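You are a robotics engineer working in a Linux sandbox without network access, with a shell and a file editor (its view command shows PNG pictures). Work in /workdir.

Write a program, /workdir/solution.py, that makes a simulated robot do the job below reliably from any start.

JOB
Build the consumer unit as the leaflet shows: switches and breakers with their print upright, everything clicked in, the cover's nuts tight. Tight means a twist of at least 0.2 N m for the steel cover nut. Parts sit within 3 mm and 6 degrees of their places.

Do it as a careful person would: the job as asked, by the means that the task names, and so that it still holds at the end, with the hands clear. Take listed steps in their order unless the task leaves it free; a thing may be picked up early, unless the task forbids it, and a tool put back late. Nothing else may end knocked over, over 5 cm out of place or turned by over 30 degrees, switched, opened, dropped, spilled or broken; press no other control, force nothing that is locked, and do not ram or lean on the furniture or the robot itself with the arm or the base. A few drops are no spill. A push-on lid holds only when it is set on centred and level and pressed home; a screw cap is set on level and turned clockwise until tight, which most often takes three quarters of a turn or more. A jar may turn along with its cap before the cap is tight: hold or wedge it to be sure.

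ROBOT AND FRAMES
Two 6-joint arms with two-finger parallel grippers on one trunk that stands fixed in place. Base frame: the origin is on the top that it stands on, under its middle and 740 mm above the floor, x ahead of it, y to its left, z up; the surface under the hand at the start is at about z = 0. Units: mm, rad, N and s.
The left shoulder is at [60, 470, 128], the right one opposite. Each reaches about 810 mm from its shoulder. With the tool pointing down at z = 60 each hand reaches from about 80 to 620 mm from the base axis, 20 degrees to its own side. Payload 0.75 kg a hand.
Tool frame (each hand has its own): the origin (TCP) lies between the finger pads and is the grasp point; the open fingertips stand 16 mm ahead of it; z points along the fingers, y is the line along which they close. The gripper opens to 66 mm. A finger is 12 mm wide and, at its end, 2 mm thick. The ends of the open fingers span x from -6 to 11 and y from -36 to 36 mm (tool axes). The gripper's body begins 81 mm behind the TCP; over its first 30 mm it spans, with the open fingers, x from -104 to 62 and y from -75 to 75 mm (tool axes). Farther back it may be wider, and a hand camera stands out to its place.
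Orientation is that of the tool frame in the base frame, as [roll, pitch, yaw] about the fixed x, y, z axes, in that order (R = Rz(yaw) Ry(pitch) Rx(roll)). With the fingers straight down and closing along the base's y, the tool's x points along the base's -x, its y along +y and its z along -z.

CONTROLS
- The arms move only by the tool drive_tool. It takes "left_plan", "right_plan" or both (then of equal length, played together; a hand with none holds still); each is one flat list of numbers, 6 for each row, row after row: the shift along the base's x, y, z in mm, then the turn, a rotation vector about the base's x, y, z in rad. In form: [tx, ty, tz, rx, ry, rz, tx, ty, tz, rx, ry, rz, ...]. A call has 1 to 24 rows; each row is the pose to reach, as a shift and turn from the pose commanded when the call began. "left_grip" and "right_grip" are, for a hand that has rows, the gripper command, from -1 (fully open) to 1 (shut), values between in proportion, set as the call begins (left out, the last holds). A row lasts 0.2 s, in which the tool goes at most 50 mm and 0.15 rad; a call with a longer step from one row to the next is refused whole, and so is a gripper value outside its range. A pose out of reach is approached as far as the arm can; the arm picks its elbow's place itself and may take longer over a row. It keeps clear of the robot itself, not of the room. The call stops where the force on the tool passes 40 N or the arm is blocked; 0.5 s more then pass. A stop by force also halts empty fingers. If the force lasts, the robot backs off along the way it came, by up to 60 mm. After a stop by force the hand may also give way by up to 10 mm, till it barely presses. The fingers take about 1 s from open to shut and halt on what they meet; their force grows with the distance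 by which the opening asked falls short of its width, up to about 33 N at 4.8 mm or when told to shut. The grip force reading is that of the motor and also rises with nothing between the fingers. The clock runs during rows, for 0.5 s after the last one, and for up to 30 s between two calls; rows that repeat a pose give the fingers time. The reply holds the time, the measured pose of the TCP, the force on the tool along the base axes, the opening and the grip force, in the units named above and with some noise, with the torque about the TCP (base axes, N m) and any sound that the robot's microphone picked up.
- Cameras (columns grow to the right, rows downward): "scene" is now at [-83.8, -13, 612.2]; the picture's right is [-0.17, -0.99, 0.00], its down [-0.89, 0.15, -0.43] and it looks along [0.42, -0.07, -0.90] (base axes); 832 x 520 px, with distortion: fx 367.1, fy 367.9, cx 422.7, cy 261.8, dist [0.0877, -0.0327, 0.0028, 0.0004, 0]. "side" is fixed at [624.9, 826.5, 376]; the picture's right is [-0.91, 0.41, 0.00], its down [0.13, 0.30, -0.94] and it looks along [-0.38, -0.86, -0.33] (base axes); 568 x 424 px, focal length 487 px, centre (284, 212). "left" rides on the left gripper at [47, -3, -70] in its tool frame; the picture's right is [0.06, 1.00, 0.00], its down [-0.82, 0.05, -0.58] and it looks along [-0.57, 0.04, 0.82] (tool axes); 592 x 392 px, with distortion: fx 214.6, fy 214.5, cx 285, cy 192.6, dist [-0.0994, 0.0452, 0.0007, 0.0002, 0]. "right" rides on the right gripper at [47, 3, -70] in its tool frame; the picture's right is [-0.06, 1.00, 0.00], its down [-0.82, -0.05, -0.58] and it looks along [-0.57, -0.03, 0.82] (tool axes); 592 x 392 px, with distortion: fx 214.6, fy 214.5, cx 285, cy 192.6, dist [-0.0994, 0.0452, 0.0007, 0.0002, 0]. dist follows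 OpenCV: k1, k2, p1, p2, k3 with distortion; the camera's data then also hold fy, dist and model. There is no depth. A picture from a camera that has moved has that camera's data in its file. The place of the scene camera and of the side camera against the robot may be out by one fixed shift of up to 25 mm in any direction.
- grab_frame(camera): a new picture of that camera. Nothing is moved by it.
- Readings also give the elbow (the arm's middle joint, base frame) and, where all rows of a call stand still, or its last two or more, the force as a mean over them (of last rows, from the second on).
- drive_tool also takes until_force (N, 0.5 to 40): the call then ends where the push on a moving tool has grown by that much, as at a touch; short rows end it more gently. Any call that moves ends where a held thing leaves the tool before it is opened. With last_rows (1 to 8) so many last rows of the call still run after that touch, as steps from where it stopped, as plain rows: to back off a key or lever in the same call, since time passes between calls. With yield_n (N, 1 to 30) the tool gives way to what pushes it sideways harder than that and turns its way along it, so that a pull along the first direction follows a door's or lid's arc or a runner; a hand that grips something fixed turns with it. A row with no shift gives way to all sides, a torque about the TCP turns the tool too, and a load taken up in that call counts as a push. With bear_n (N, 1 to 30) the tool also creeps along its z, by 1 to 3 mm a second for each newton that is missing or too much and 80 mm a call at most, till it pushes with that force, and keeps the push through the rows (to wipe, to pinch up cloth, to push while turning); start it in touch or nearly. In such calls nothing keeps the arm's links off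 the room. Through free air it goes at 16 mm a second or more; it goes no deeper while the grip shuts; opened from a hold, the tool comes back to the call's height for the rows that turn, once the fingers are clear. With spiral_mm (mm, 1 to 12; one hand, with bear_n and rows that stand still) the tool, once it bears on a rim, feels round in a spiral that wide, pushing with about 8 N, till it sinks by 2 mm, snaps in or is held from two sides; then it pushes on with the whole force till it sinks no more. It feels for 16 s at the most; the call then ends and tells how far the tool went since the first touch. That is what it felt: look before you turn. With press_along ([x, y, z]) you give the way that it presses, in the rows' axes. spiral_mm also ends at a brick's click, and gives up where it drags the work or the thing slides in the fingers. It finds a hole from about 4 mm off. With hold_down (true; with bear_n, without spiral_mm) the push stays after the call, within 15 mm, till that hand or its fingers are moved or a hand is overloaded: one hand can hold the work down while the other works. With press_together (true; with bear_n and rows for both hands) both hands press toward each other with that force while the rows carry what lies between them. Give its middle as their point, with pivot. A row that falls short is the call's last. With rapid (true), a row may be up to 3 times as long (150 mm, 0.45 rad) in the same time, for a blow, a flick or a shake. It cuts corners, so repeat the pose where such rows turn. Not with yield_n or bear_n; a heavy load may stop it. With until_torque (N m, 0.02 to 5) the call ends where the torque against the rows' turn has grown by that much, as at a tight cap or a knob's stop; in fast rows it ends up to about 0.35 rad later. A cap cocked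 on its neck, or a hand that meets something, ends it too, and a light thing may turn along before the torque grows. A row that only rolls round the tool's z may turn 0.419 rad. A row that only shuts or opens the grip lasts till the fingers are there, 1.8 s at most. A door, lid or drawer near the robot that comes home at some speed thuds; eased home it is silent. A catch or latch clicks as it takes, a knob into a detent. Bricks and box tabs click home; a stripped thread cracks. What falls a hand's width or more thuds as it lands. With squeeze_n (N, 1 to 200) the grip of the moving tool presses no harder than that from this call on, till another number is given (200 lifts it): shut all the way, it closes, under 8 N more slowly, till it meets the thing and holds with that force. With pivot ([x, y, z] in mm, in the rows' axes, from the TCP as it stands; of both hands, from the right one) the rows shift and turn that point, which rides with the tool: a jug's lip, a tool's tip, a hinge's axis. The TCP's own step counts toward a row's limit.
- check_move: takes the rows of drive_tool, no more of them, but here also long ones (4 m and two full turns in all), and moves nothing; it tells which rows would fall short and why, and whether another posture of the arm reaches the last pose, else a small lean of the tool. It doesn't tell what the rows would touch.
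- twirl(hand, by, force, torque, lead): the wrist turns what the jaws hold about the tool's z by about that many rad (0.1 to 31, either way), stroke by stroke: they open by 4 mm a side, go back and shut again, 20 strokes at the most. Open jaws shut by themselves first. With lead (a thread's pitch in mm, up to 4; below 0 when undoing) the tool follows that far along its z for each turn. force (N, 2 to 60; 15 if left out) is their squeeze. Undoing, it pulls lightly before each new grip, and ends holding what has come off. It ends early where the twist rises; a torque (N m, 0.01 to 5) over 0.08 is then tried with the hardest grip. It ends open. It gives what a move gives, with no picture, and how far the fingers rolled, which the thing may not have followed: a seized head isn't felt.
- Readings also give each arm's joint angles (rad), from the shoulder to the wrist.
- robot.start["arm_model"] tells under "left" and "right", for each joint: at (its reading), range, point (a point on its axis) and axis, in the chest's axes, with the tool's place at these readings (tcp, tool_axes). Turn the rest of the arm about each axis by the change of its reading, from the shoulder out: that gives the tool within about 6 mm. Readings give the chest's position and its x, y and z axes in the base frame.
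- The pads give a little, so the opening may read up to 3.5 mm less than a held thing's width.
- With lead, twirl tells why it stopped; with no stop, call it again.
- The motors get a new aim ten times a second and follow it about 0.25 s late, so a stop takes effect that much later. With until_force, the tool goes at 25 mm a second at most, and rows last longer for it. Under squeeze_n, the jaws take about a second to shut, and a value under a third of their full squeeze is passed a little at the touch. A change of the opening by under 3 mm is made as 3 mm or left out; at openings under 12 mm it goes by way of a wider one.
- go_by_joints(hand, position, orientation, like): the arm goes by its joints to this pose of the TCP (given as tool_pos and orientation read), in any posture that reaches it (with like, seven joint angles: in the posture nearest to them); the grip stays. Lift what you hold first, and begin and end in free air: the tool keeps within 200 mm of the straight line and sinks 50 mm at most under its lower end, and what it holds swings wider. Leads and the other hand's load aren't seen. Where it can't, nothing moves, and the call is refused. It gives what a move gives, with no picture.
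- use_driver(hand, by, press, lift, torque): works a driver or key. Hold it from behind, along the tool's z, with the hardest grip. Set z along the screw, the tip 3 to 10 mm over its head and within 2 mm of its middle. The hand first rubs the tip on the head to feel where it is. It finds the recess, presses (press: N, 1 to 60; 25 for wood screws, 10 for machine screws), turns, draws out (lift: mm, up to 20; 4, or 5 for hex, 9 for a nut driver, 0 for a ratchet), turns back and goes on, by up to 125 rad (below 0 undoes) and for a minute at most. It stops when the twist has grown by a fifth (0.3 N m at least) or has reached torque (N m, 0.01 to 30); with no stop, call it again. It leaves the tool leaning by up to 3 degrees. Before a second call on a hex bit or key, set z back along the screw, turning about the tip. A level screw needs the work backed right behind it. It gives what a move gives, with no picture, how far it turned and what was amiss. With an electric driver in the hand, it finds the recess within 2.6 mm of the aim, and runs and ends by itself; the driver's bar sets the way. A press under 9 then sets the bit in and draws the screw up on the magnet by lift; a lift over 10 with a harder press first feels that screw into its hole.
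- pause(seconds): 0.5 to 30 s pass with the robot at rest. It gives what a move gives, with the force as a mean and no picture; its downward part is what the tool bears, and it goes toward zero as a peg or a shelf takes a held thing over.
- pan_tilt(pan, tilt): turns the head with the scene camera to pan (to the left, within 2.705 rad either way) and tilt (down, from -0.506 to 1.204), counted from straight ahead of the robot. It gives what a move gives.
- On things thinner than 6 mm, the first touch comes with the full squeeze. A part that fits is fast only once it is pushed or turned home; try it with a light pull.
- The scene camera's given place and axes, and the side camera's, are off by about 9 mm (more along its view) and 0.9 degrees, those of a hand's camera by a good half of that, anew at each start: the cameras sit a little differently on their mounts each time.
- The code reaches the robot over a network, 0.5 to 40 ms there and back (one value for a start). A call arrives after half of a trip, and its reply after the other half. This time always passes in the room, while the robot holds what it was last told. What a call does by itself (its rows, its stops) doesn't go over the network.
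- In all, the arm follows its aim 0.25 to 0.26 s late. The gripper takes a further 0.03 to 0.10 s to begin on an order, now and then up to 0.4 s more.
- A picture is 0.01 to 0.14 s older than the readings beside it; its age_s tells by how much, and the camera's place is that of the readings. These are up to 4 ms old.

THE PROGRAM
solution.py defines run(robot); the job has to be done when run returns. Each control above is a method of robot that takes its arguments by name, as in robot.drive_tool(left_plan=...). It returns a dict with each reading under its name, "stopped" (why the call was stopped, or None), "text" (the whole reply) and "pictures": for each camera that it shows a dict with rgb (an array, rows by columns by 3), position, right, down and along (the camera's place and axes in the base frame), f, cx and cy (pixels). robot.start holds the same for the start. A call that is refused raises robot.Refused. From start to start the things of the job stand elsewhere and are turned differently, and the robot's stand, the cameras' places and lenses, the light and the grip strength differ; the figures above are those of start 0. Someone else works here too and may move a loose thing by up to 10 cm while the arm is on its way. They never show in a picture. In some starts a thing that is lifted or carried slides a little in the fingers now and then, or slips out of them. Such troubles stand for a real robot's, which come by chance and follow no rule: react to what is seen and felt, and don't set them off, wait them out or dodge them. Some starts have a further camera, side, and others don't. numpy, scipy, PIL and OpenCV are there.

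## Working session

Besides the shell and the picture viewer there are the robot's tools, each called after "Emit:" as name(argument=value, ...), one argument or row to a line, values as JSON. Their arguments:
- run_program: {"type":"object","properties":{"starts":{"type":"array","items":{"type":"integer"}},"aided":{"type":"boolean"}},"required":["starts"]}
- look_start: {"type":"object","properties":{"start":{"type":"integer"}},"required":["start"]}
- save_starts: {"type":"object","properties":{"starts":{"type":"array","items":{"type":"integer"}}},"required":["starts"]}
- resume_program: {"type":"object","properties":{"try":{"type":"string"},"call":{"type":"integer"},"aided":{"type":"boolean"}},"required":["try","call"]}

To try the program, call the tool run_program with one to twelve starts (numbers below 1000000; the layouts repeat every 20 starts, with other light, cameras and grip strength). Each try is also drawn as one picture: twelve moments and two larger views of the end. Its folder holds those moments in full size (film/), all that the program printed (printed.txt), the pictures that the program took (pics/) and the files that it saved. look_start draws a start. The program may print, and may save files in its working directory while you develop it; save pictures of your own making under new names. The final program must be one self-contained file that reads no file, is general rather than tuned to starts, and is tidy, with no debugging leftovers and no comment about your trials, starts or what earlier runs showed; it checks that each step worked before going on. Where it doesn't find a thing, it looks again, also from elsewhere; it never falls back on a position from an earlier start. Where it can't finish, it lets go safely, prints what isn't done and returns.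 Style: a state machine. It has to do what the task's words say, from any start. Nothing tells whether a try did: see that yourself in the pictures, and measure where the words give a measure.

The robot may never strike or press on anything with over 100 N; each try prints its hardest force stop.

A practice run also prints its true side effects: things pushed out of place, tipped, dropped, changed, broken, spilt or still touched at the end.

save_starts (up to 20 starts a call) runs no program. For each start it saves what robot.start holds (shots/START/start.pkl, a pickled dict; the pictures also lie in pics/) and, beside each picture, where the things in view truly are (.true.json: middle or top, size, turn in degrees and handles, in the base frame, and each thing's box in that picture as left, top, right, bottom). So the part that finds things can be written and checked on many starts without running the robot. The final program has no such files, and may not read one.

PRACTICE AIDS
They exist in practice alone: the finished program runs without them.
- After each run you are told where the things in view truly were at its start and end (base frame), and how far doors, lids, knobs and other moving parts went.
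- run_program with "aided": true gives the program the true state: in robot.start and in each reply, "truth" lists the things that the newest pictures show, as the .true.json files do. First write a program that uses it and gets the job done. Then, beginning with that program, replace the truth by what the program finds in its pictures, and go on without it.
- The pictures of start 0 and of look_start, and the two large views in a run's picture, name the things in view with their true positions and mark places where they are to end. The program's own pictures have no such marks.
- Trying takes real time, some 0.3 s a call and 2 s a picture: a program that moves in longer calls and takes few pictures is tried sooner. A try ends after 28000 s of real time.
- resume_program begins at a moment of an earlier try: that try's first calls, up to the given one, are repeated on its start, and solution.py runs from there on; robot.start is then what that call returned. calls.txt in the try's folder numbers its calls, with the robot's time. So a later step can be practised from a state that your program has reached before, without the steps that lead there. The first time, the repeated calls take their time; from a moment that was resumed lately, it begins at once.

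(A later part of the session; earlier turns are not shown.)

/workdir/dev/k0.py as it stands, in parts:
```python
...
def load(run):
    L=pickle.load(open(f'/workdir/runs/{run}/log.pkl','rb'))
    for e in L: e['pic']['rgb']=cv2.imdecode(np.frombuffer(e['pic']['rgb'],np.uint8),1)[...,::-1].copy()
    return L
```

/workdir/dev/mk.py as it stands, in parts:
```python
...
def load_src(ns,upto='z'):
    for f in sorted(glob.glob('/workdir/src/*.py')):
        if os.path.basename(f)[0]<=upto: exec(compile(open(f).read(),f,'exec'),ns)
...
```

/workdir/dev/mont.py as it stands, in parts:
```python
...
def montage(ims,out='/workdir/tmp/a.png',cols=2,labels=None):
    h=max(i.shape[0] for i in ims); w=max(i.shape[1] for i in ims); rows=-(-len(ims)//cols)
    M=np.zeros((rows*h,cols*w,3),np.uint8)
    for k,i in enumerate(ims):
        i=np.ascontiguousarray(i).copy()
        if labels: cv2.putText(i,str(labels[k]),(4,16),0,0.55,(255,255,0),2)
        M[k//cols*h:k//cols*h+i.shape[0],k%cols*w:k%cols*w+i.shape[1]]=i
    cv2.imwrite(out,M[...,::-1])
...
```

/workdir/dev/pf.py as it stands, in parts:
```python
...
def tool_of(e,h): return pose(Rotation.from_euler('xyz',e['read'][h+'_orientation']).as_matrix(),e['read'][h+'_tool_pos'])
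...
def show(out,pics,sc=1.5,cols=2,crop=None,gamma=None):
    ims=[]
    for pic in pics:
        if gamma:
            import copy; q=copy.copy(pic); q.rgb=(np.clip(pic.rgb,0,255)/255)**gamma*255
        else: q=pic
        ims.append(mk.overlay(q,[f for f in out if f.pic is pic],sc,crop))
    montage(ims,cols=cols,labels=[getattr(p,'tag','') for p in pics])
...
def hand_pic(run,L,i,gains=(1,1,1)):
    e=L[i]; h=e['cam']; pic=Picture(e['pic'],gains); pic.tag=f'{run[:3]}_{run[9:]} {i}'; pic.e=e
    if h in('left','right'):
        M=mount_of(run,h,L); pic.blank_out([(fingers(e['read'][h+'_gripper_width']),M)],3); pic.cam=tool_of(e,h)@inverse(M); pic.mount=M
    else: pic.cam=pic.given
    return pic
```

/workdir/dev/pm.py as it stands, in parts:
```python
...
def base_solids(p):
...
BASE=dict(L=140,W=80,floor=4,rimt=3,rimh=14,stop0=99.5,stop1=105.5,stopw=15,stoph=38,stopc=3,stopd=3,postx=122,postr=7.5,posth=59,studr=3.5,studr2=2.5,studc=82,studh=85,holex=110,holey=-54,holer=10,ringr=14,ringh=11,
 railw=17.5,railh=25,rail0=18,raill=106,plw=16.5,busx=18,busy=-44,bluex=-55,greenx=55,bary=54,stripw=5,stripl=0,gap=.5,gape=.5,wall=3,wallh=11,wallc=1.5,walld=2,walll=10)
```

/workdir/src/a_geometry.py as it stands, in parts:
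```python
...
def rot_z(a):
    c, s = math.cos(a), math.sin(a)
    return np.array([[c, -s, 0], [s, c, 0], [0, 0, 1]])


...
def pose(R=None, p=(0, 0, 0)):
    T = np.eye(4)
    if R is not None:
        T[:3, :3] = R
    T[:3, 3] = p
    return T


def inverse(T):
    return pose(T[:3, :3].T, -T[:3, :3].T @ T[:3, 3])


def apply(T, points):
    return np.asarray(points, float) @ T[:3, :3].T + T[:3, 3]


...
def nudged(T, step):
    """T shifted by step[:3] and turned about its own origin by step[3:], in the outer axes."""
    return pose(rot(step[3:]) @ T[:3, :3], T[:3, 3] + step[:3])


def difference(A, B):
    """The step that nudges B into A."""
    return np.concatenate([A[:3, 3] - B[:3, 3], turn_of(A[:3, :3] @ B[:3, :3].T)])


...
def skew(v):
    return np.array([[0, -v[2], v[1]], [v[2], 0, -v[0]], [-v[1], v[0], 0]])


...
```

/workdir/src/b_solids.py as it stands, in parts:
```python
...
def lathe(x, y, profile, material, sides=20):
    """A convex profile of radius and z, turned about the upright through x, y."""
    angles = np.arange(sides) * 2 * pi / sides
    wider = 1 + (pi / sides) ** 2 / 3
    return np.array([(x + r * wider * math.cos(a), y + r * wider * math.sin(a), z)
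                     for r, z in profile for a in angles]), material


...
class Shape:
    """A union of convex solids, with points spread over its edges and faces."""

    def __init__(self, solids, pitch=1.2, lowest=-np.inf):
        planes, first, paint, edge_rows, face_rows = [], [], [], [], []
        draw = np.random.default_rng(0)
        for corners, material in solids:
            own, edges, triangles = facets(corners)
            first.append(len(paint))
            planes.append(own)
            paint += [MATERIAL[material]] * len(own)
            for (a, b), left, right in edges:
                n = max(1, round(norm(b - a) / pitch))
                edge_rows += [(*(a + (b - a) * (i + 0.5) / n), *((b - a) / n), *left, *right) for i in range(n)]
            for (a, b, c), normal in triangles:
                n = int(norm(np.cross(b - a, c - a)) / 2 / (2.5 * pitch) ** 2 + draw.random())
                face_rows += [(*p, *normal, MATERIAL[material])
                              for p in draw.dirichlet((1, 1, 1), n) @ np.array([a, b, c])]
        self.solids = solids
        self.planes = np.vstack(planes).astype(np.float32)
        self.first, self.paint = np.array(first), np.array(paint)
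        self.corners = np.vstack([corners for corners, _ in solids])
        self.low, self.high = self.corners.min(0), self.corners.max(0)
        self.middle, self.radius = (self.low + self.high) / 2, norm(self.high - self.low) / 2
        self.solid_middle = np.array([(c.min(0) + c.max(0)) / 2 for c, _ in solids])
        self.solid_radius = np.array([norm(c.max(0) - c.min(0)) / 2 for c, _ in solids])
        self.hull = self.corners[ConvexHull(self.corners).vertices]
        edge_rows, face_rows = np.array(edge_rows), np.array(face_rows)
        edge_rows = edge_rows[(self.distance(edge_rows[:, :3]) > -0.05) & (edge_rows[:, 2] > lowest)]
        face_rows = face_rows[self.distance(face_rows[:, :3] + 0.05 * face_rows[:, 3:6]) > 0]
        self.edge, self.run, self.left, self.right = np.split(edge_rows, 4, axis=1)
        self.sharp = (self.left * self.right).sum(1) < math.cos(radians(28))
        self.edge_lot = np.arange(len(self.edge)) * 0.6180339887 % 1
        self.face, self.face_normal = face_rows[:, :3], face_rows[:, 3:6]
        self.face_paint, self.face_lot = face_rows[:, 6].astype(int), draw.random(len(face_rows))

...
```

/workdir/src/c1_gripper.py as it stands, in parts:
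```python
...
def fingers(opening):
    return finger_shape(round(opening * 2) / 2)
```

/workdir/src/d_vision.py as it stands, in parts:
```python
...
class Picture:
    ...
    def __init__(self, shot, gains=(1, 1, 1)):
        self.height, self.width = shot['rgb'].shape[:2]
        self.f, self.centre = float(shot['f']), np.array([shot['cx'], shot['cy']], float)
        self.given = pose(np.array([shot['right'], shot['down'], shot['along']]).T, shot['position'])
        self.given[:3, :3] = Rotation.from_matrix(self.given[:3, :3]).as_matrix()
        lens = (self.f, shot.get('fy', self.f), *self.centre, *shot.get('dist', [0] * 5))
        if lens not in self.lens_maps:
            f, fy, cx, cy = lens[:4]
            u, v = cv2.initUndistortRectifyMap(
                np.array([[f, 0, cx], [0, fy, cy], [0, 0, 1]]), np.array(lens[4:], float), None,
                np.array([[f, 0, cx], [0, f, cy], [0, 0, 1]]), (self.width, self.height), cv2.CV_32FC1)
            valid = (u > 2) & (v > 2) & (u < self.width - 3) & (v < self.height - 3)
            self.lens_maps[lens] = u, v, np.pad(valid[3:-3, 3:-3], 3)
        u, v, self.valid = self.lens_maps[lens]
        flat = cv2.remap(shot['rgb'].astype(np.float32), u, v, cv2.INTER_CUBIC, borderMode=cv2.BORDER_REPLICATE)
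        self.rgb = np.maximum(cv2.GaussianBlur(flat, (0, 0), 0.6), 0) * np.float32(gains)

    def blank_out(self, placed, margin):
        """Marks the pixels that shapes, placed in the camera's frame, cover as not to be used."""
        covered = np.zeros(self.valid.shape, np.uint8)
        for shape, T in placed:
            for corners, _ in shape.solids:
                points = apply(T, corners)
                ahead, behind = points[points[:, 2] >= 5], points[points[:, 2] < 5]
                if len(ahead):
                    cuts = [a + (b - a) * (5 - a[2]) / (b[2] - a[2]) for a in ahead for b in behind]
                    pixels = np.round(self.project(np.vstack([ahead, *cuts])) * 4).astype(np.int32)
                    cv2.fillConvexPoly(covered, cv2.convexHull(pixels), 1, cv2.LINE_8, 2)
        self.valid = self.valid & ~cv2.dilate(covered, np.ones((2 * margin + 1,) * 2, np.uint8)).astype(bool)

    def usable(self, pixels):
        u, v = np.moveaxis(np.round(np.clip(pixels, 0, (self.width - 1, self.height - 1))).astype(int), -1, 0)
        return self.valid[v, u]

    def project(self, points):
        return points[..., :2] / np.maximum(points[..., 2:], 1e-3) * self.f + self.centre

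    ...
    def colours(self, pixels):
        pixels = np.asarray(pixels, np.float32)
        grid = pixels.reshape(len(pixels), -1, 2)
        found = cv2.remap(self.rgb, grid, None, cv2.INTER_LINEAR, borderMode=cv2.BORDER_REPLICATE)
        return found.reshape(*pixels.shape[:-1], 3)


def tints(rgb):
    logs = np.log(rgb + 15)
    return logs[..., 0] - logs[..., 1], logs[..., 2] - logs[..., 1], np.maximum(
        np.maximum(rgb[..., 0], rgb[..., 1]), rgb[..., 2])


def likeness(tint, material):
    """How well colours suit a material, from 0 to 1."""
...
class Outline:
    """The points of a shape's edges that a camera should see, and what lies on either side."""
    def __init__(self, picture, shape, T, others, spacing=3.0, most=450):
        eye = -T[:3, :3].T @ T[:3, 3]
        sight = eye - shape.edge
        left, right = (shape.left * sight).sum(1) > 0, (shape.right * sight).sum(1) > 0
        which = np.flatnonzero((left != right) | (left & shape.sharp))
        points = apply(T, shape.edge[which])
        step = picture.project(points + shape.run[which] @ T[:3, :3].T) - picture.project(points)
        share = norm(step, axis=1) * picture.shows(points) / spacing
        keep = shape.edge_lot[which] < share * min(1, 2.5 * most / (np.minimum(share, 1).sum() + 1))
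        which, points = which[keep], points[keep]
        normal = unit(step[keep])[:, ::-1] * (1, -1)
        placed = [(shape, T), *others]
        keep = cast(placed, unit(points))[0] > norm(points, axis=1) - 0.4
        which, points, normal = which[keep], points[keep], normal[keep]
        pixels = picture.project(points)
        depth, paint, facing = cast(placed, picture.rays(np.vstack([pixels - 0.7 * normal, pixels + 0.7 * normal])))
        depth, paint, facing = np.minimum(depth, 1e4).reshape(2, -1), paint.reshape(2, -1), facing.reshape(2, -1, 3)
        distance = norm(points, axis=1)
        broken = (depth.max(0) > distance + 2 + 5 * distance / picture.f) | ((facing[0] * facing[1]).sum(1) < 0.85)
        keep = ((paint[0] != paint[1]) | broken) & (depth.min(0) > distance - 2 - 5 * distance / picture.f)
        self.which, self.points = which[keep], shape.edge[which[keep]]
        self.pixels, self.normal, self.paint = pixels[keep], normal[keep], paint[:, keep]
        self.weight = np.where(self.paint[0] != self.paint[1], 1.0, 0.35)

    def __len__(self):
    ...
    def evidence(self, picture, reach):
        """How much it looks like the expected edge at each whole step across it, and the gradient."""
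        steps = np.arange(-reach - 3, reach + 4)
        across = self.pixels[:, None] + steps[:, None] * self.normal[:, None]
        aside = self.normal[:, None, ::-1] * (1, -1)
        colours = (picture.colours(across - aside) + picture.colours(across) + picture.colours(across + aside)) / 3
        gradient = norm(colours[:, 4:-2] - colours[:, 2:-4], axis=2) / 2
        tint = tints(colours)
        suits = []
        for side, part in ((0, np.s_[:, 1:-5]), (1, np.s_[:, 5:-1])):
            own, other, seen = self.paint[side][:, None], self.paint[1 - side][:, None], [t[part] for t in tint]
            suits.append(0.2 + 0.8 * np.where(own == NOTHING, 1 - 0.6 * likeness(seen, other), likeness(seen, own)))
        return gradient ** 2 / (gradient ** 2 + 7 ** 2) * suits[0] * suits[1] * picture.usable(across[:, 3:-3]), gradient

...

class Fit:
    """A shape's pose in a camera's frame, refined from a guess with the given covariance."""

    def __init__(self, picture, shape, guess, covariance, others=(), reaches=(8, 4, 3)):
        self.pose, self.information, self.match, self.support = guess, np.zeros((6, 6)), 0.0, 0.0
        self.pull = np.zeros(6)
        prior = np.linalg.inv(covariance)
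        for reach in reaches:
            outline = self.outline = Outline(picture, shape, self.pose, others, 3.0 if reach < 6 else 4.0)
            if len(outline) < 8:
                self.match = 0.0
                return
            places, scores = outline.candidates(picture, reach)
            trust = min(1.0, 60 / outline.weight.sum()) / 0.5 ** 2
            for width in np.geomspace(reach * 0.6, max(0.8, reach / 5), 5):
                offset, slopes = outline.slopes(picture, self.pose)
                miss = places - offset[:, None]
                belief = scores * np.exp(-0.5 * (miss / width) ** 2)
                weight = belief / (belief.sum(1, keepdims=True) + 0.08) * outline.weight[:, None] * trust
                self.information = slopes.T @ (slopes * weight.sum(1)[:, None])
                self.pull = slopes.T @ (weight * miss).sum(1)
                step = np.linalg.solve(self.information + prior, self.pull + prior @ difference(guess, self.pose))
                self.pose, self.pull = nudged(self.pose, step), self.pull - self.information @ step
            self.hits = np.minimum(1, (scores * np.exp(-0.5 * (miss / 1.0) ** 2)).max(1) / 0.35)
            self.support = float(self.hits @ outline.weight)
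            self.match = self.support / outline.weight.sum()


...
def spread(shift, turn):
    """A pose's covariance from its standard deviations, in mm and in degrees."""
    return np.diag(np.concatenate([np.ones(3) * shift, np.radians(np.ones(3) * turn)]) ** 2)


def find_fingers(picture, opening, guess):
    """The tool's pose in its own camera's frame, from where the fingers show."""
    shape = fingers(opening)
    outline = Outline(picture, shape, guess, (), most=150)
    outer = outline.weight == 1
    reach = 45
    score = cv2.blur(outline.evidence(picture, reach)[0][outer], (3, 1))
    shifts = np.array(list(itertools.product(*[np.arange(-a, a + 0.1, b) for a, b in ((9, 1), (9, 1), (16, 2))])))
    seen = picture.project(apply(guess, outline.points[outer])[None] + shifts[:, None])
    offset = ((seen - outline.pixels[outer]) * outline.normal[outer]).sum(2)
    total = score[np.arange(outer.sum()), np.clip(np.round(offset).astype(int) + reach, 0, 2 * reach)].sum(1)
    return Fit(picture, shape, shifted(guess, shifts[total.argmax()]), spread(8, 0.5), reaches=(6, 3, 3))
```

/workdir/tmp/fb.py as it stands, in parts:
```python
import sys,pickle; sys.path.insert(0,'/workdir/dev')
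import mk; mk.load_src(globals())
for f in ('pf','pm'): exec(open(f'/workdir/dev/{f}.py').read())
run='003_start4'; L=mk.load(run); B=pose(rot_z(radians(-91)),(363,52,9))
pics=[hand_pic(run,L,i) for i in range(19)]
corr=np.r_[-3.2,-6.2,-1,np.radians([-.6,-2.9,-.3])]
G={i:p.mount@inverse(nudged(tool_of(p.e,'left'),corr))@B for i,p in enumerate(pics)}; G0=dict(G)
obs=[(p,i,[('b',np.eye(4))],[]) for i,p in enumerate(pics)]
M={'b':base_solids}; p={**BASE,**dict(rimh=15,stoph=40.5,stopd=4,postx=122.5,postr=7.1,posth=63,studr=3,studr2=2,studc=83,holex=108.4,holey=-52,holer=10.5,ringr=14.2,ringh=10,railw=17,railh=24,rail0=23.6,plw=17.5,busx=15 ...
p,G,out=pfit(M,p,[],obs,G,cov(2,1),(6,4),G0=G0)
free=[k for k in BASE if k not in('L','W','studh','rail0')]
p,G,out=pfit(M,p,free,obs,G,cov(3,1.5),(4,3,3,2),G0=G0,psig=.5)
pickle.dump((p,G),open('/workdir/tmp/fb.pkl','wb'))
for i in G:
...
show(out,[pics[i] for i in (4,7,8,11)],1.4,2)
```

View /workdir/tmp/a.png

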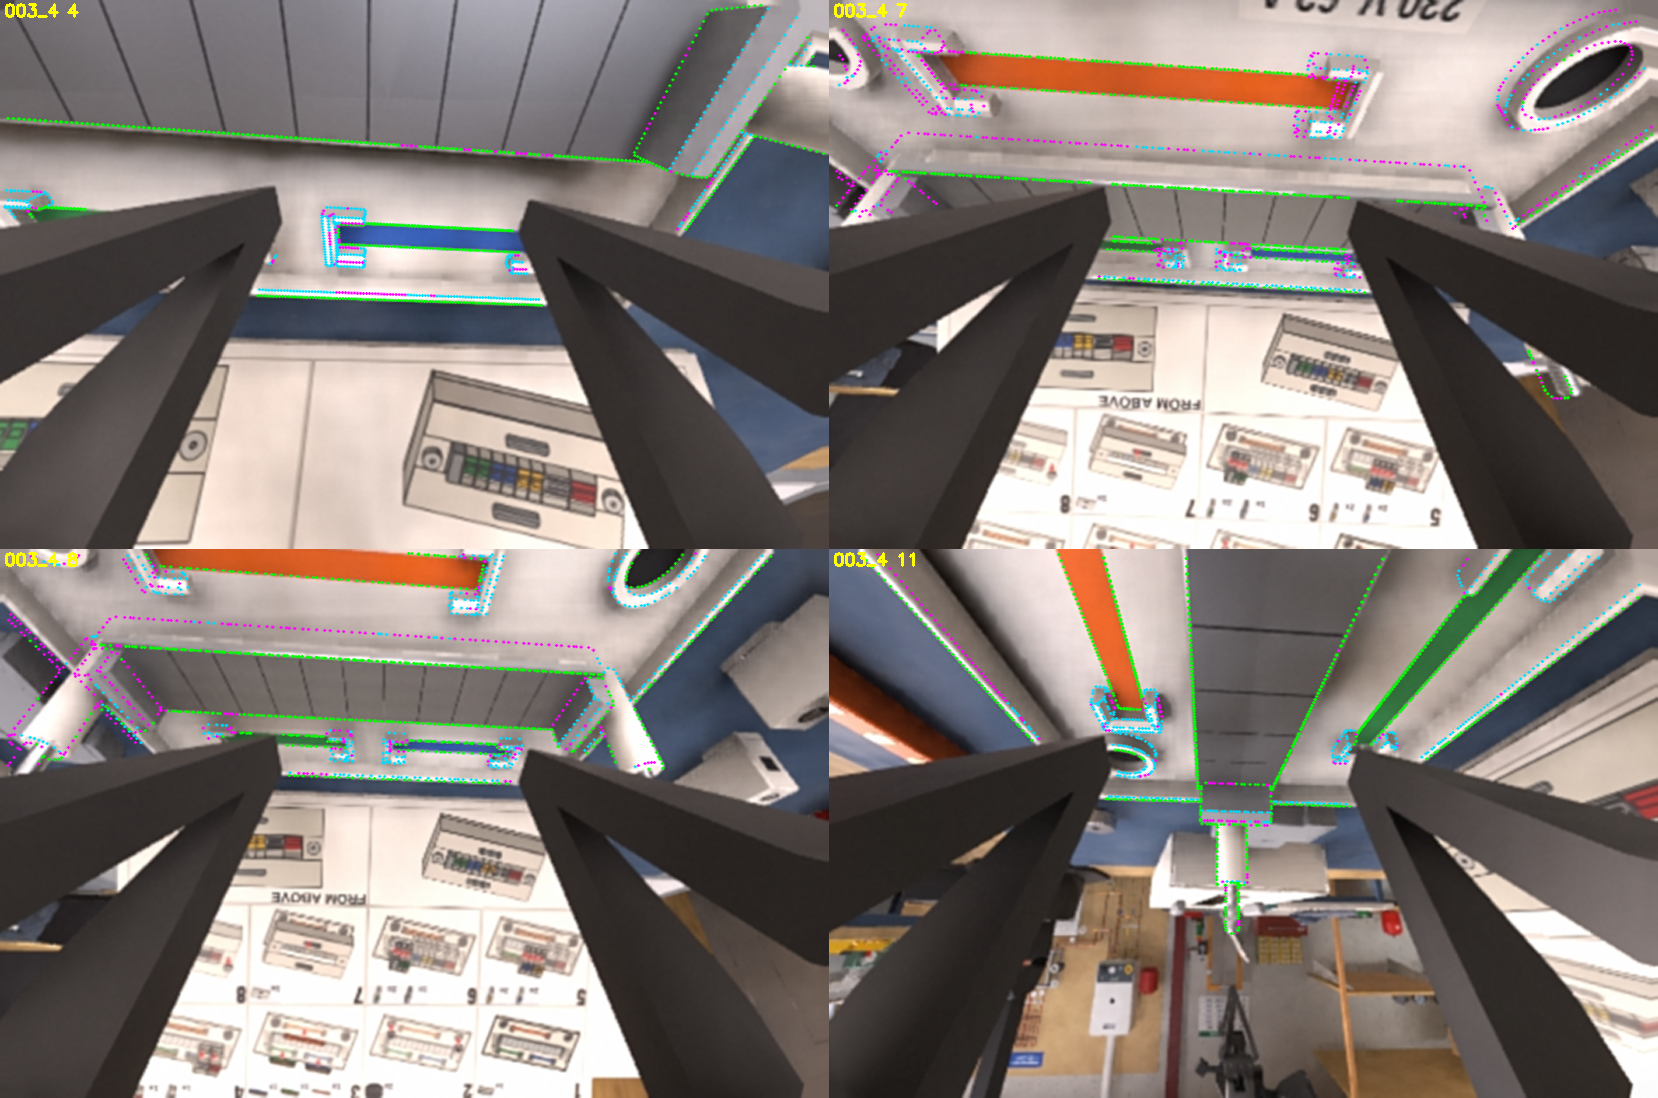

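```bash
cd /workdir
python3 - <<'E'
import sys; sys.path.insert(0,'dev')
from k0 import load; from mont import montage; import cv2
L=load('004_start4')
montage([cv2.resize(L[i]['pic']['rgb'][0:230,120:470],None,fx=1.2,fy=1.2,interpolation=cv2.INTER_CUBIC) for i in (0,1,2,3,4,5,6,7,8,9,10,11,12,13,14,15,19,20,21,22,23,24)],cols=4,labels=[0,1,2,3,4,5,6,7,8,9,10,11,12,13,14,15,19,20,21,22,23,24])
E
```

```text
(no output)
```

View /workdir/tmp/a.png

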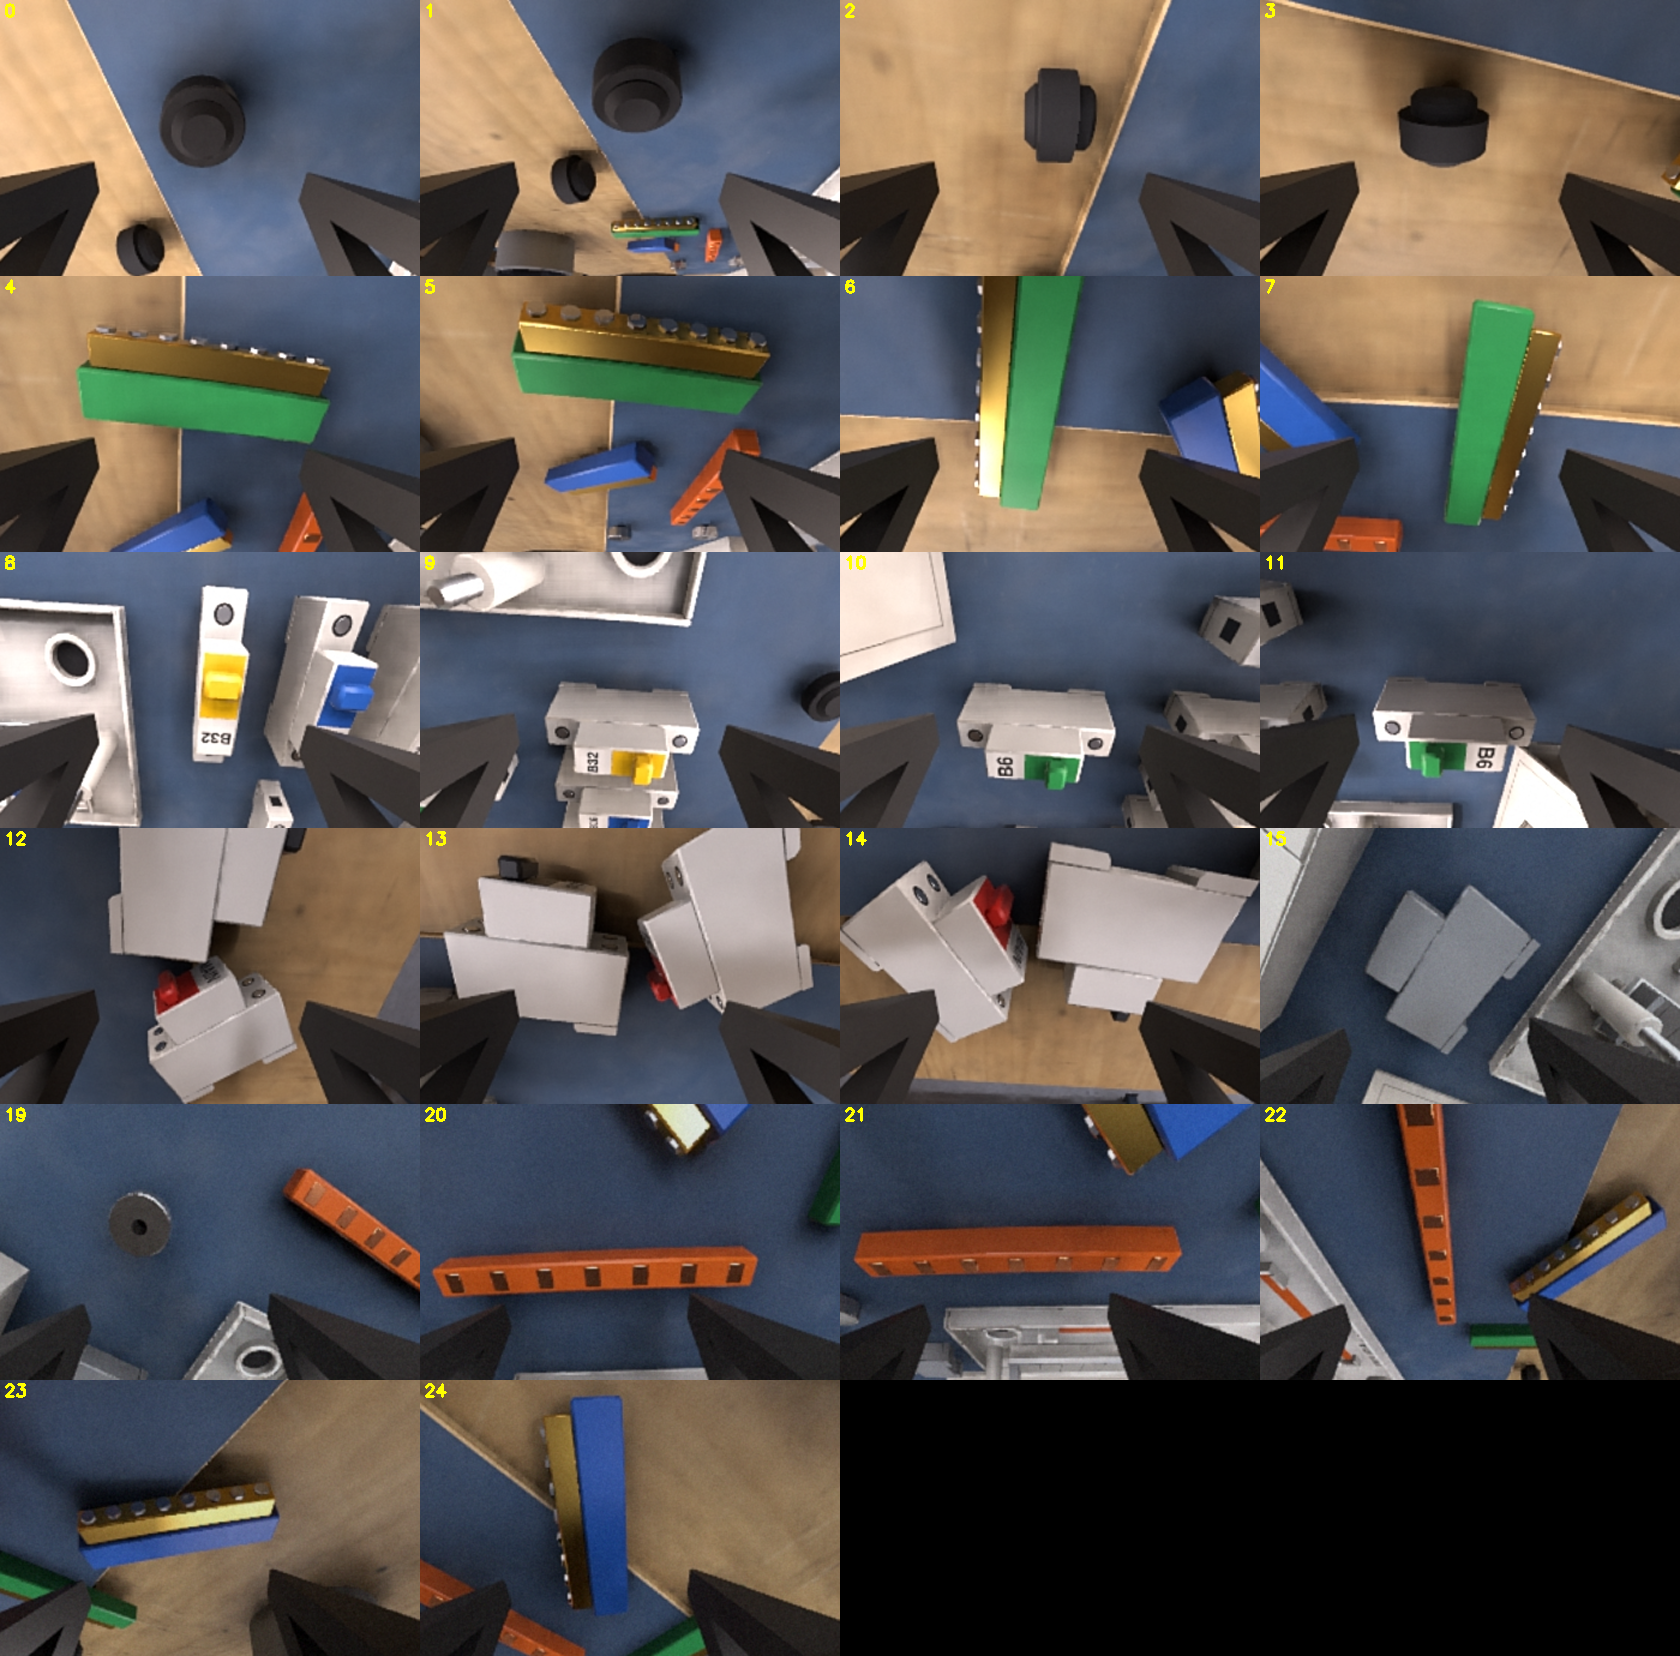

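```bash
cd /workdir; python3 - <<'E'
s=open('/workdir/src/d_vision.py').read()
s=s.replace("""        self.rgb = np.maximum(cv2.GaussianBlur(flat, (0, 0), 0.6), 0) * np.float32(gains)
""","""        self.rgb = np.maximum(cv2.GaussianBlur(flat, (0, 0), 0.6), 0) * np.float32(gains)
        self.maps = {}
""")
s=s.replace("""    def usable(self, pixels):
        u, v = np.moveaxis(np.round(np.clip(pixels, 0, (self.width - 1, self.height - 1))).astype(int), -1, 0)
        return self.valid[v, u]
""","""    def index(self, pixels):
        \"\"\"Where pixels lie in the flattened picture; those outside it fall on its border.\"\"\"
        return np.clip(pixels[..., 1] + 0.5, 0, self.height - 1).astype(np.int32) * self.width \\
            + np.clip(pixels[..., 0] + 0.5, 0, self.width - 1).astype(np.int32)

    def usable(self, pixels):
        return self.valid.ravel()[self.index(pixels)]

    def suits(self, materials):
        \"\"\"How well each pixel suits each material: a row a material, filled for those named.\"\"\"
        if 'tint' not in self.maps:
            self.maps['tint'] = tints(self.rgb.reshape(-1, 3))
            self.maps['suits'] = np.zeros((len(LOOKS) + 1, self.width * self.height), np.float16)
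        for material in set(np.unique(materials)) - {NOTHING} - set(self.maps):
            self.maps['suits'][material] = self.maps[material] = likeness(self.maps['tint'], material)
        return self.maps['suits']

    def edges(self, scale):
        \"\"\"Edge strength by doubled direction, smeared over about that many pixels.\"\"\"
        if 'tensor' not in self.maps:
            du, dv = (cv2.Sobel(self.rgb, -1, *d, scale=1 / 8) for d in ((1, 0), (0, 1)))
            uu, vv, uv = (du * du).sum(2), (dv * dv).sum(2), (du * dv).sum(2)
            self.maps['tensor'] = np.dstack([uu - vv, 2 * uv]) / (uu + vv + 9 ** 2)[..., None]
        if ('edges', scale) not in self.maps:
            smeared = cv2.GaussianBlur(self.maps['tensor'] * self.valid[..., None], (0, 0), scale * 0.7)
            smeared *= 1 + 0.4 * scale
            self.maps['edges', scale] = (smeared / np.maximum(1, norm(smeared, axis=2))[..., None]).reshape(-1, 2)
        return self.maps['edges', scale]
""")
s=s.replace("""        self.valid = self.valid & ~cv2.dilate(covered, np.ones((2 * margin + 1,) * 2, np.uint8)).astype(bool)
""","""        self.valid = self.valid & ~cv2.dilate(covered, np.ones((2 * margin + 1,) * 2, np.uint8)).astype(bool)
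        self.maps = {key: value for key, value in self.maps.items() if not isinstance(key, tuple)}
""")
s=s.replace("""class Fit:
""","""def search(picture, shape, guess, covariance, others):
    \"\"\"The pose, among those that the covariance allows, whose outline lies best on the picture's edges.\"\"\"
    outline = Outline(picture, shape, guess, others, 4.0, 70)
    if len(outline) < 8:
        return guess
    slopes = outline.slopes(picture, guess)[1]
    doubt = math.sqrt(np.median(((slopes @ covariance) * slopes).sum(1)))
    if doubt < 1.2:
        return guess
    draw, root = np.random.default_rng(1), np.linalg.cholesky(covariance)
    arm, normal = outline.points @ guess[:3, :3].T, outline.normal
    by_step = np.vstack([np.tile(np.eye(3), len(arm)), np.cross(np.eye(3)[:, None], arm).reshape(3, -1)])
    doubled = np.column_stack([normal[:, 0] ** 2 - normal[:, 1] ** 2, 2 * normal[:, 0] * normal[:, 1]])
    suits, paint = picture.suits(outline.paint), outline.paint
    best, jitter = np.zeros((1, 6)), 1.2
    for scale in [s for s in (12, 8, 5, 3, 2) if s < doubt * 0.7] + [1.5, 1.5]:
        tries = np.vstack([best, np.repeat(best, 600 // len(best), 0) + draw.normal(size=(600, 6)) * jitter])
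        pixels = picture.project(arm + guess[:3, 3] + (tries @ root.T @ by_step).reshape(len(tries), -1, 3))
        at = picture.index(pixels)
        score = np.maximum((picture.edges(scale)[at] * doubled).sum(2), 0)
        for side in (0, 1):
            beside = picture.index(pixels + (2 * side - 1) * (1 + 0.6 * scale) * normal)
            score *= 0.3 + 0.7 * np.where(paint[side] == NOTHING, 1 - 0.6 * suits[paint[1 - side], beside],
                                          suits[paint[side], beside])
        score = np.where(picture.valid.ravel()[at], score, 0.1) @ outline.weight / outline.weight.sum()
        best = tries[np.argsort(0.002 * (tries ** 2).sum(1) - score)[:30]]
        jitter = min(jitter * 0.55, 0.8 * scale / doubt)
    return nudged(guess, root @ best[0])


class Fit:
""")
s=s.replace("""others=(), reaches=(8, 4, 3)):
        self.pose, self.information, self.match, self.support = guess, np.zeros((6, 6)), 0.0, 0.0
        self.pull = np.zeros(6)
""","""others=(), reaches=(5, 3)):
        self.pose = search(picture, shape, guess, covariance, others)
        self.information, self.pull, self.match, self.support = np.zeros((6, 6)), np.zeros(6), 0.0, 0.0
""")
s=s.replace("others, 3.0 if reach < 6 else 4.0)","others)")
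s=s[:s.index("def find_fingers")]+'''def find_fingers(picture, opening, guess):
    """The tool's pose in its own camera's frame, from where the fingers show."""
    first = Fit(picture, fingers(opening), guess, spread((5, 5, 9), 0.5), reaches=(8, 4))
    return Fit(picture, fingers(opening), pose(guess[:3, :3], first.pose[:3, 3]), spread(1, 0.5))
'''
open('/workdir/src/d_vision.py','w').write(s)
E
cat >> dev/pm.py <<'E'
BASE.update(floor=4.3,rimt=3.2,rimh=15.3,stop0=99.6,stop1=107,stopw=15,stoph=40,stopc=3,stopd=3.2,postx=122.3,postr=7.1,posth=63.5,studr=2.95,studr2=1.8,studc=83.3,holex=108,holey=-52,holer=10.4,ringr=14.3,ringh=10.4,railw=16.75,railh=23.9,rail0=23.5,raill=107.4,plw=16.75,busx=15.7,busy=-41.9,bluex=-54.9,greenx=54.9,bary=55.9,stripw=4.9,gap=.6,gape=.5,wall=4,wallh=11.6,wallc=1.8,walld=2.4,walll=10.2)
def module_solids(p,colour='yellow',n=1):
    w=p['w']+9*(n-1); body='grey' if colour is None else 'white'; nw=w-p['nose_in']
    S=[box((-w,w),(-p['L'],p['L']),(p['foot'],p['sh']),body),box((-nw,nw),(-p['nl'],p['nl']),(p['sh'],p['top']),body)]
    for s in (-1,1):
        S+=[(np.array([(k*x,s*y,z) for k in(-1,1) for x,y,z in((w,p['f0'],p['foot']),(w,p['f1'],p['foot']),(w,p['f0'],p['fc']),(w,p['f1'],p['fc']),(w-p['fx'],p['f0']+p['fy'],0),(w-p['fx'],p['f1']-p['fo'],0))]),body)]
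        if colour:
            for x in ((0,) if n==1 else (-9,9)):
                S+=[lathe(x,s*p['sy'],[(p['sr'],p['sh']),(p['sr'],p['sh']+.3)],'steel',10),box((x-p['hw'],x+p['hw']),(s*p['L'],s*(p['L']+.2)),(p['h0'],p['h1']),'black')]
    if colour:
        lw=p['lw']+9*(n-1)*p['lk']
        S+=[box((-nw+p['pin'],nw-p['pin']),(p['p0'],p['p1']),(p['top'],p['top']+.2),colour),box((-lw,lw),(p['l0'],p['l1']),(p['top'],p['lh']),colour)]
    return S
MODULE=dict(w=8.7,nose_in=0,L=41,foot=6,sh=44,nl=22.5,top=66,f0=17.8,f1=41,fc=3,fx=1,fy=2,fo=0,sy=32,sr=3.8,hw=3.5,h0=23,h1=31,lw=5,lk=1,pin=.5,p0=-22,p1=7,l0=-12,l1=-4,lh=74)
def bar_solids(p,colour='green'):
    S=[box((-p['L'],p['L']),(-p['w'],p['w']),(0,p['h']),colour),box((-p['bl'],p['bl']),(-p['bw'],p['bw']),(p['h'],p['bh']),'brass')]
    return S+[lathe(p['sp']*(i-3.5),0,[(p['sr'],p['bh']),(p['sr'],p['top'])],'steel',8) for i in range(8)]
BAR=dict(L=40,w=6,h=14,bl=37,bw=4.5,bh=23,sp=9.3,sr=2.7,top=25)
def bus_solids(p):
    return [box((-p['L'],p['L']),(-p['w'],p['w']),(0,p['h']),'orange')]+[box((p['sp']*(i-3)-p['tl'],p['sp']*(i-3)+p['tl']),(-p['tw'],p['tw']),(p['h'],p['top']),'copper') for i in range(7)]
BUS=dict(L=62,w=6,h=13,sp=18,tl=2.5,tw=3.5,top=14)
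def grommet_solids(p):
    return [lathe(0,0,[(p['r0'],0),(p['r1'],p['c']),(p['r1'],p['b0'])],'black'),lathe(0,0,[(p['R'],p['b0']),(p['R'],p['b1'])],'black',24),lathe(0,0,[(p['r2'],p['b1']),(p['r3'],p['top'])],'black')]
GROMMET=dict(r0=8.5,r1=10,c=1.5,b0=5,R=14,b1=17,r2=10,r3=7,top=21)
def nut_solids(p):
    return [lathe(0,0,[(p['R'],0),(p['R'],p['h'])],'steel',24),lathe(0,0,[(p['r'],p['h']),(p['r'],p['h']+.1)],'black',10)]
NUT=dict(R=14,h=12,r=3.3)
def cover_solids(p):
    L,W,H=p['L'],p['W'],p['H']; a,b,t=p['wl'],p['ww'],p['t']; S=[]
    for s in (-1,1):
        S+=[box((-L,L),(s*b,s*W),(H-t,H),'white'),box((s*a,s*L),(-b,b),(H-t,H),'white'),box((-L,L),(s*(W-3),s*W),(0,H-t),'white'),box((s*(L-3),s*L),(3-W,W-3),(0,H-t),'white')]
        S+=[(np.array([(k*x,s*p['hy']+j*y,z) for k in(-1,1) for j in(-1,1) for x,y,z in((p['hl'],p['hw']-p['he'],H),(p['hl']-p['he'],p['hw'],H),(p['hl'],p['hw']-p['he'],p['hz']),(p['hl']-p['he'],p['hw'],p['hz']),(p['hl']-p['hc'],p['hw']-p['hc'],p['top']))]),'grey')]
        S+=[lathe(s*p['hx'],0,[(p['hr'],H),(p['hr'],H+.1)],'mat',12)]
    return S
COVER=dict(L=140,W=80,H=51,wl=100,ww=23.5,t=3,hy=52,hl=30,hw=6.5,he=2,hz=65,hc=3,top=68,hx=122,hr=5)
E
cat > tmp/fm.py <<'E'
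import sys,pickle,time; sys.path.insert(0,'/workdir/dev')
import mk; mk.load_src(globals())
for f in ('pf','pm'): exec(open(f'/workdir/dev/{f}.py').read())
run='003_start4'; L=mk.load(run); B=pose(rot_z(radians(-91)),(363,52,9)); S=Shape(base_solids(BASE))
for i in range(19):
    pic=hand_pic(run,L,i); t=time.time(); g=inverse(pic.cam)@B
    P=inverse(g)[:3,3]; arm=g[:3,3]-pic.mount[:3,3]; A=np.eye(6); A[:3,3:]=-skew(arm)
    f=Fit(pic,S,g,A@cov(5,2)@A.T); t=time.time()-t
    d=difference(B@inverse(f.pose)@pic.mount,tool_of(L[i],'left')); print(i,'%.2f %.2fs'%(f.match,t),d[:3].round(1),np.degrees(d[3:]).round(1))
E
python3 tmp/fm.py
```

```text
003_start4 left [(np.float64(0.96), [35.6, -3.4, -60.0]), (np.float64(0.96), [35.6, -3.4, -59.9]), (np.float64(0.95), [35.6, -3.5, -60.0])]
0 0.84 0.19s [ 0.9 -2.   5.7] [ 0.  -1.5  0.2]
1 0.89 0.20s [-3.1 -5.7 -0.7] [-0.8 -2.6  0. ]
2 0.91 0.18s [-3.1 -6.3 -0.5] [-0.4 -2.9 -0.4]
3 0.92 0.22s [-4.7 -7.   0.4] [-1.1 -2.7 -0.5]
4 0.92 0.23s [-3.1 -6.7 -0.9] [-0.6 -2.7 -0.3]
5 0.92 0.25s [-3.2 -6.5 -1.1] [-0.6 -2.8 -0.6]
6 0.92 0.25s [-3.1 -6.3 -1.1] [-0.9 -2.4 -0.7]
7 0.93 0.25s [-6.5 -9.8  1.7] [-1.9 -1.7 -1.7]
8 0.90 0.24s [-6.2 -9.   1.6] [-1.6 -2.2 -1.4]
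9 0.92 0.20s [-3.6 -5.7 -0.7] [-0.4 -2.8  0.4]
10 0.88 0.23s [-2.9 -3.  -0.3] [-0.7 -2.3 -0. ]
11 0.92 0.23s [-4.3 -4.2 -1. ] [ 0.1 -2.   0.4]
12 0.88 0.24s [-3.5 -2.6 -0.7] [-0.8 -2.8  0.3]
13 0.93 0.20s [-1.3 -5.7 -0.9] [-0.7 -2.5 -0.3]
14 0.92 0.21s [-3.2 -5.5 -0.8] [-0.8 -3.  -0.3]
15 0.90 0.23s [-3.5 -6.  -1.1] [-0.8 -3.1 -0.5]
16 0.94 0.23s [-2.9 -6.5 -1.2] [-0.6 -2.9 -0.5]
17 0.94 0.25s [-2.5 -7.  -1. ] [-0.8 -2.6 -0.7]
18 0.93 0.22s [-2.6 -6.6 -1.2] [-0.5 -2.9 -0.6]
```

```bash
cd /workdir; python3 - <<'E'
s=open('/workdir/src/b_solids.py').read()
s=s.replace("    def __init__(self, solids, pitch=1.2, lowest=-np.inf):","    def __init__(self, solids, pitch=1.2, lowest=-np.inf, lines=()):")
s=s.replace('''    """A union of convex solids, with points spread over its edges and faces."""''','''    """A union of convex solids, with points spread over its edges, its faces and lines drawn on top."""''')
s=s.replace("""            for (a, b), left, right in edges:
                n = max(1, round(norm(b - a) / pitch))
                edge_rows += [(*(a + (b - a) * (i + 0.5) / n), *((b - a) / n), *left, *right) for i in range(n)]
""","""            for ends, left, right in edges:
                edge_rows += strewn(*ends, left, right)
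""")
s=s.replace("""        planes, first, paint, edge_rows, face_rows = [], [], [], [], []
""","""        def strewn(a, b, left, right):
            n = max(1, round(norm(b - a) / pitch))
            return [(*(a + (b - a) * (i + 0.5) / n), *((b - a) / n), *left, *right) for i in range(n)]

        planes, first, paint, face_rows = [], [], [], []
        edge_rows = [row for ends in lines for row in strewn(*np.array(ends, float), UP, UP)]
""")
s=s.replace("""        self.sharp = (self.left * self.right).sum(1) < math.cos(radians(28))
""","""        self.drawn = (self.left == self.right).all(1)
        self.sharp = self.drawn | ((self.left * self.right).sum(1) < math.cos(radians(28)))
""")
open('/workdir/src/b_solids.py','w').write(s)
s=open('/workdir/src/d_vision.py').read()
s=s.replace("keep = ((paint[0] != paint[1]) | broken) & (depth.min(0) > distance - 2 - 5 * distance / picture.f)",
"""keep = ((paint[0] != paint[1]) | broken | shape.drawn[which]) \\
            & (depth.min(0) > distance - 2 - 5 * distance / picture.f)""")
s=s.replace("""        self.weight = np.where(self.paint[0] != self.paint[1], 1.0, 0.35)
""","""        self.drawn = shape.drawn[self.which]
        self.weight = np.where((self.paint[0] != self.paint[1]) | self.drawn, 1.0, 0.35)
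""")
s=s.replace("""        tint = tints(colours)
        suits = []
""","""        darker = ((colours[:, 5:-1] + colours[:, 1:-5]) / 2 - colours[:, 3:-3]).mean(2)
        gradient[self.drawn] = np.maximum(darker[self.drawn], 0)
        tint = tints(colours)
        suits = []
""")
open('/workdir/src/d_vision.py','w').write(s)
E
cat >> dev/pm.py <<'E'
LINES=[((x,-16,BASE['railh']),(x,16,BASE['railh'])) for x in range(-81,82,18)]
E
sed -i 's/S=Shape(base_solids(BASE))/S=Shape(base_solids(BASE),lines=LINES)/' tmp/fm.py; python3 tmp/fm.py | tr '\n' '|'
cat > tmp/fs.py <<'E'
import sys,pickle,time; sys.path.insert(0,'/workdir/dev')
import mk; mk.load_src(globals())
for f in ('pf','pm'): exec(open(f'/workdir/dev/{f}.py').read())
S=Shape(base_solids(BASE),lines=LINES); ims=[]
for run in ('005_start0','005_start2','005_start11','005_start13','007_start7','007_start8'):
    L=mk.load(run); pic=hand_pic(run,L,0); b=[t for t in (L[0]['truth']) if 'base' in t['name']][0]
    B=pose(rot_z(radians(b['yaw'])),(*b['centre'][:2],9)); g=inverse(pic.cam)@B
    f=Fit(pic,S,g,cov((18),1)); cam=B@inverse(f.pose); print(run,'%.2f'%f.match,(g[:3,3]-f.pose[:3,3]).round(1),np.degrees(difference(cam,pic.given)[3:]).round(1))
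    y,x=np.meshgrid(np.arange(650,-650,-1.6),np.arange(900,50,-1.6)); P=np.stack([x,y,np.full_like(x,9)],-1)
    im=np.clip(pic.colours(pic.project(apply(inverse(cam),P))),0,255).astype(np.uint8)
    for k in range(100,900,100): im[int((900-k)/1.6),::4]=(255,0,0)
    for k in range(-600,650,100): im[::4,int((650-k)/1.6)]=(255,0,0) if k else (0,255,0)
    ims.append(im)
montage(ims)
E
python3 tmp/fs.py
```

```text
003_start4 left [(np.float64(0.96), [35.6, -3.4, -60.0]), (np.float64(0.96), [35.6, -3.4, -59.9]), (np.float64(0.95), [35.6, -3.5, -60.0])]|0 0.84 0.21s [ 0.9 -2.   3.2] [-0.2 -1.8  0.1]|1 0.90 0.20s [-3.1 -5.9 -0.7] [-0.8 -2.6  0.1]|2 0.93 0.21s [-3.  -6.2 -0.4] [-0.5 -2.9 -0.4]|3 0.93 0.24s [-4.8 -7.3  0.3] [-1.1 -2.7 -0.4]|4 0.95 0.25s [-3.1 -6.6 -0.9] [-0.6 -2.7 -0.3]|5 0.93 0.26s [-3.2 -6.6 -1. ] [-0.7 -2.8 -0.6]|6 0.92 0.23s [-3.1 -6.3 -1.1] [-0.9 -2.4 -0.7]|7 0.73 0.25s [ -4.4 -10.2   2.4] [-1.9  0.9 -1.7]|8 0.90 0.27s [-6.2 -9.2  1.6] [-1.6 -2.2 -1.4]|9 0.92 0.19s [-3.4 -5.2 -0.6] [-0.5 -2.7  0.3]|10 0.91 0.23s [-3.  -5.1 -0.4] [-0.5 -2.4 -0.1]|11 0.92 0.25s [-4.3 -3.8 -1. ] [-0.1 -2.   0.3]|12 0.92 0.21s [-3.6 -4.9 -0.8] [-0.5 -2.8  0.2]|13 0.95 0.20s [-1.3 -5.6 -0.9] [-0.7 -2.5 -0.2]|14 0.93 0.21s [-3.2 -5.5 -0.6] [-0.8 -3.  -0.2]|15 0.92 0.23s [-3.5 -6.4 -0.9] [-0.7 -3.1 -0.4]|16 0.95 0.23s [-2.9 -6.8 -1.2] [-0.5 -3.  -0.5]|17 0.94 0.27s [-2.6 -7.3 -1. ] [-0.7 -2.6 -0.7]|18 0.94 0.20s [-2.6 -6.9 -1.2] [-0.4 -2.9 -0.6]|005_start0 0.91 [17.1 -9.  22.8] [-0.4 -1.3  0.5]
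005_start2 0.85 [  3.9  16.7 -14. ] [-0.7 -0.1  0.7]
005_start11 0.86 [23.   5.8 -7.7] [ 0.1 -0.4 -0.5]
005_start13 0.89 [18.3 11.1 14.2] [ 0.1  0.3 -0.6]
007_start7 0.88 [-14.1   0.5  -0.3] [ 0.2 -0.3 -0.3]
007_start8 0.82 [-4.5 11.5  7. ] [ 0.4  0.4 -0.1]
```

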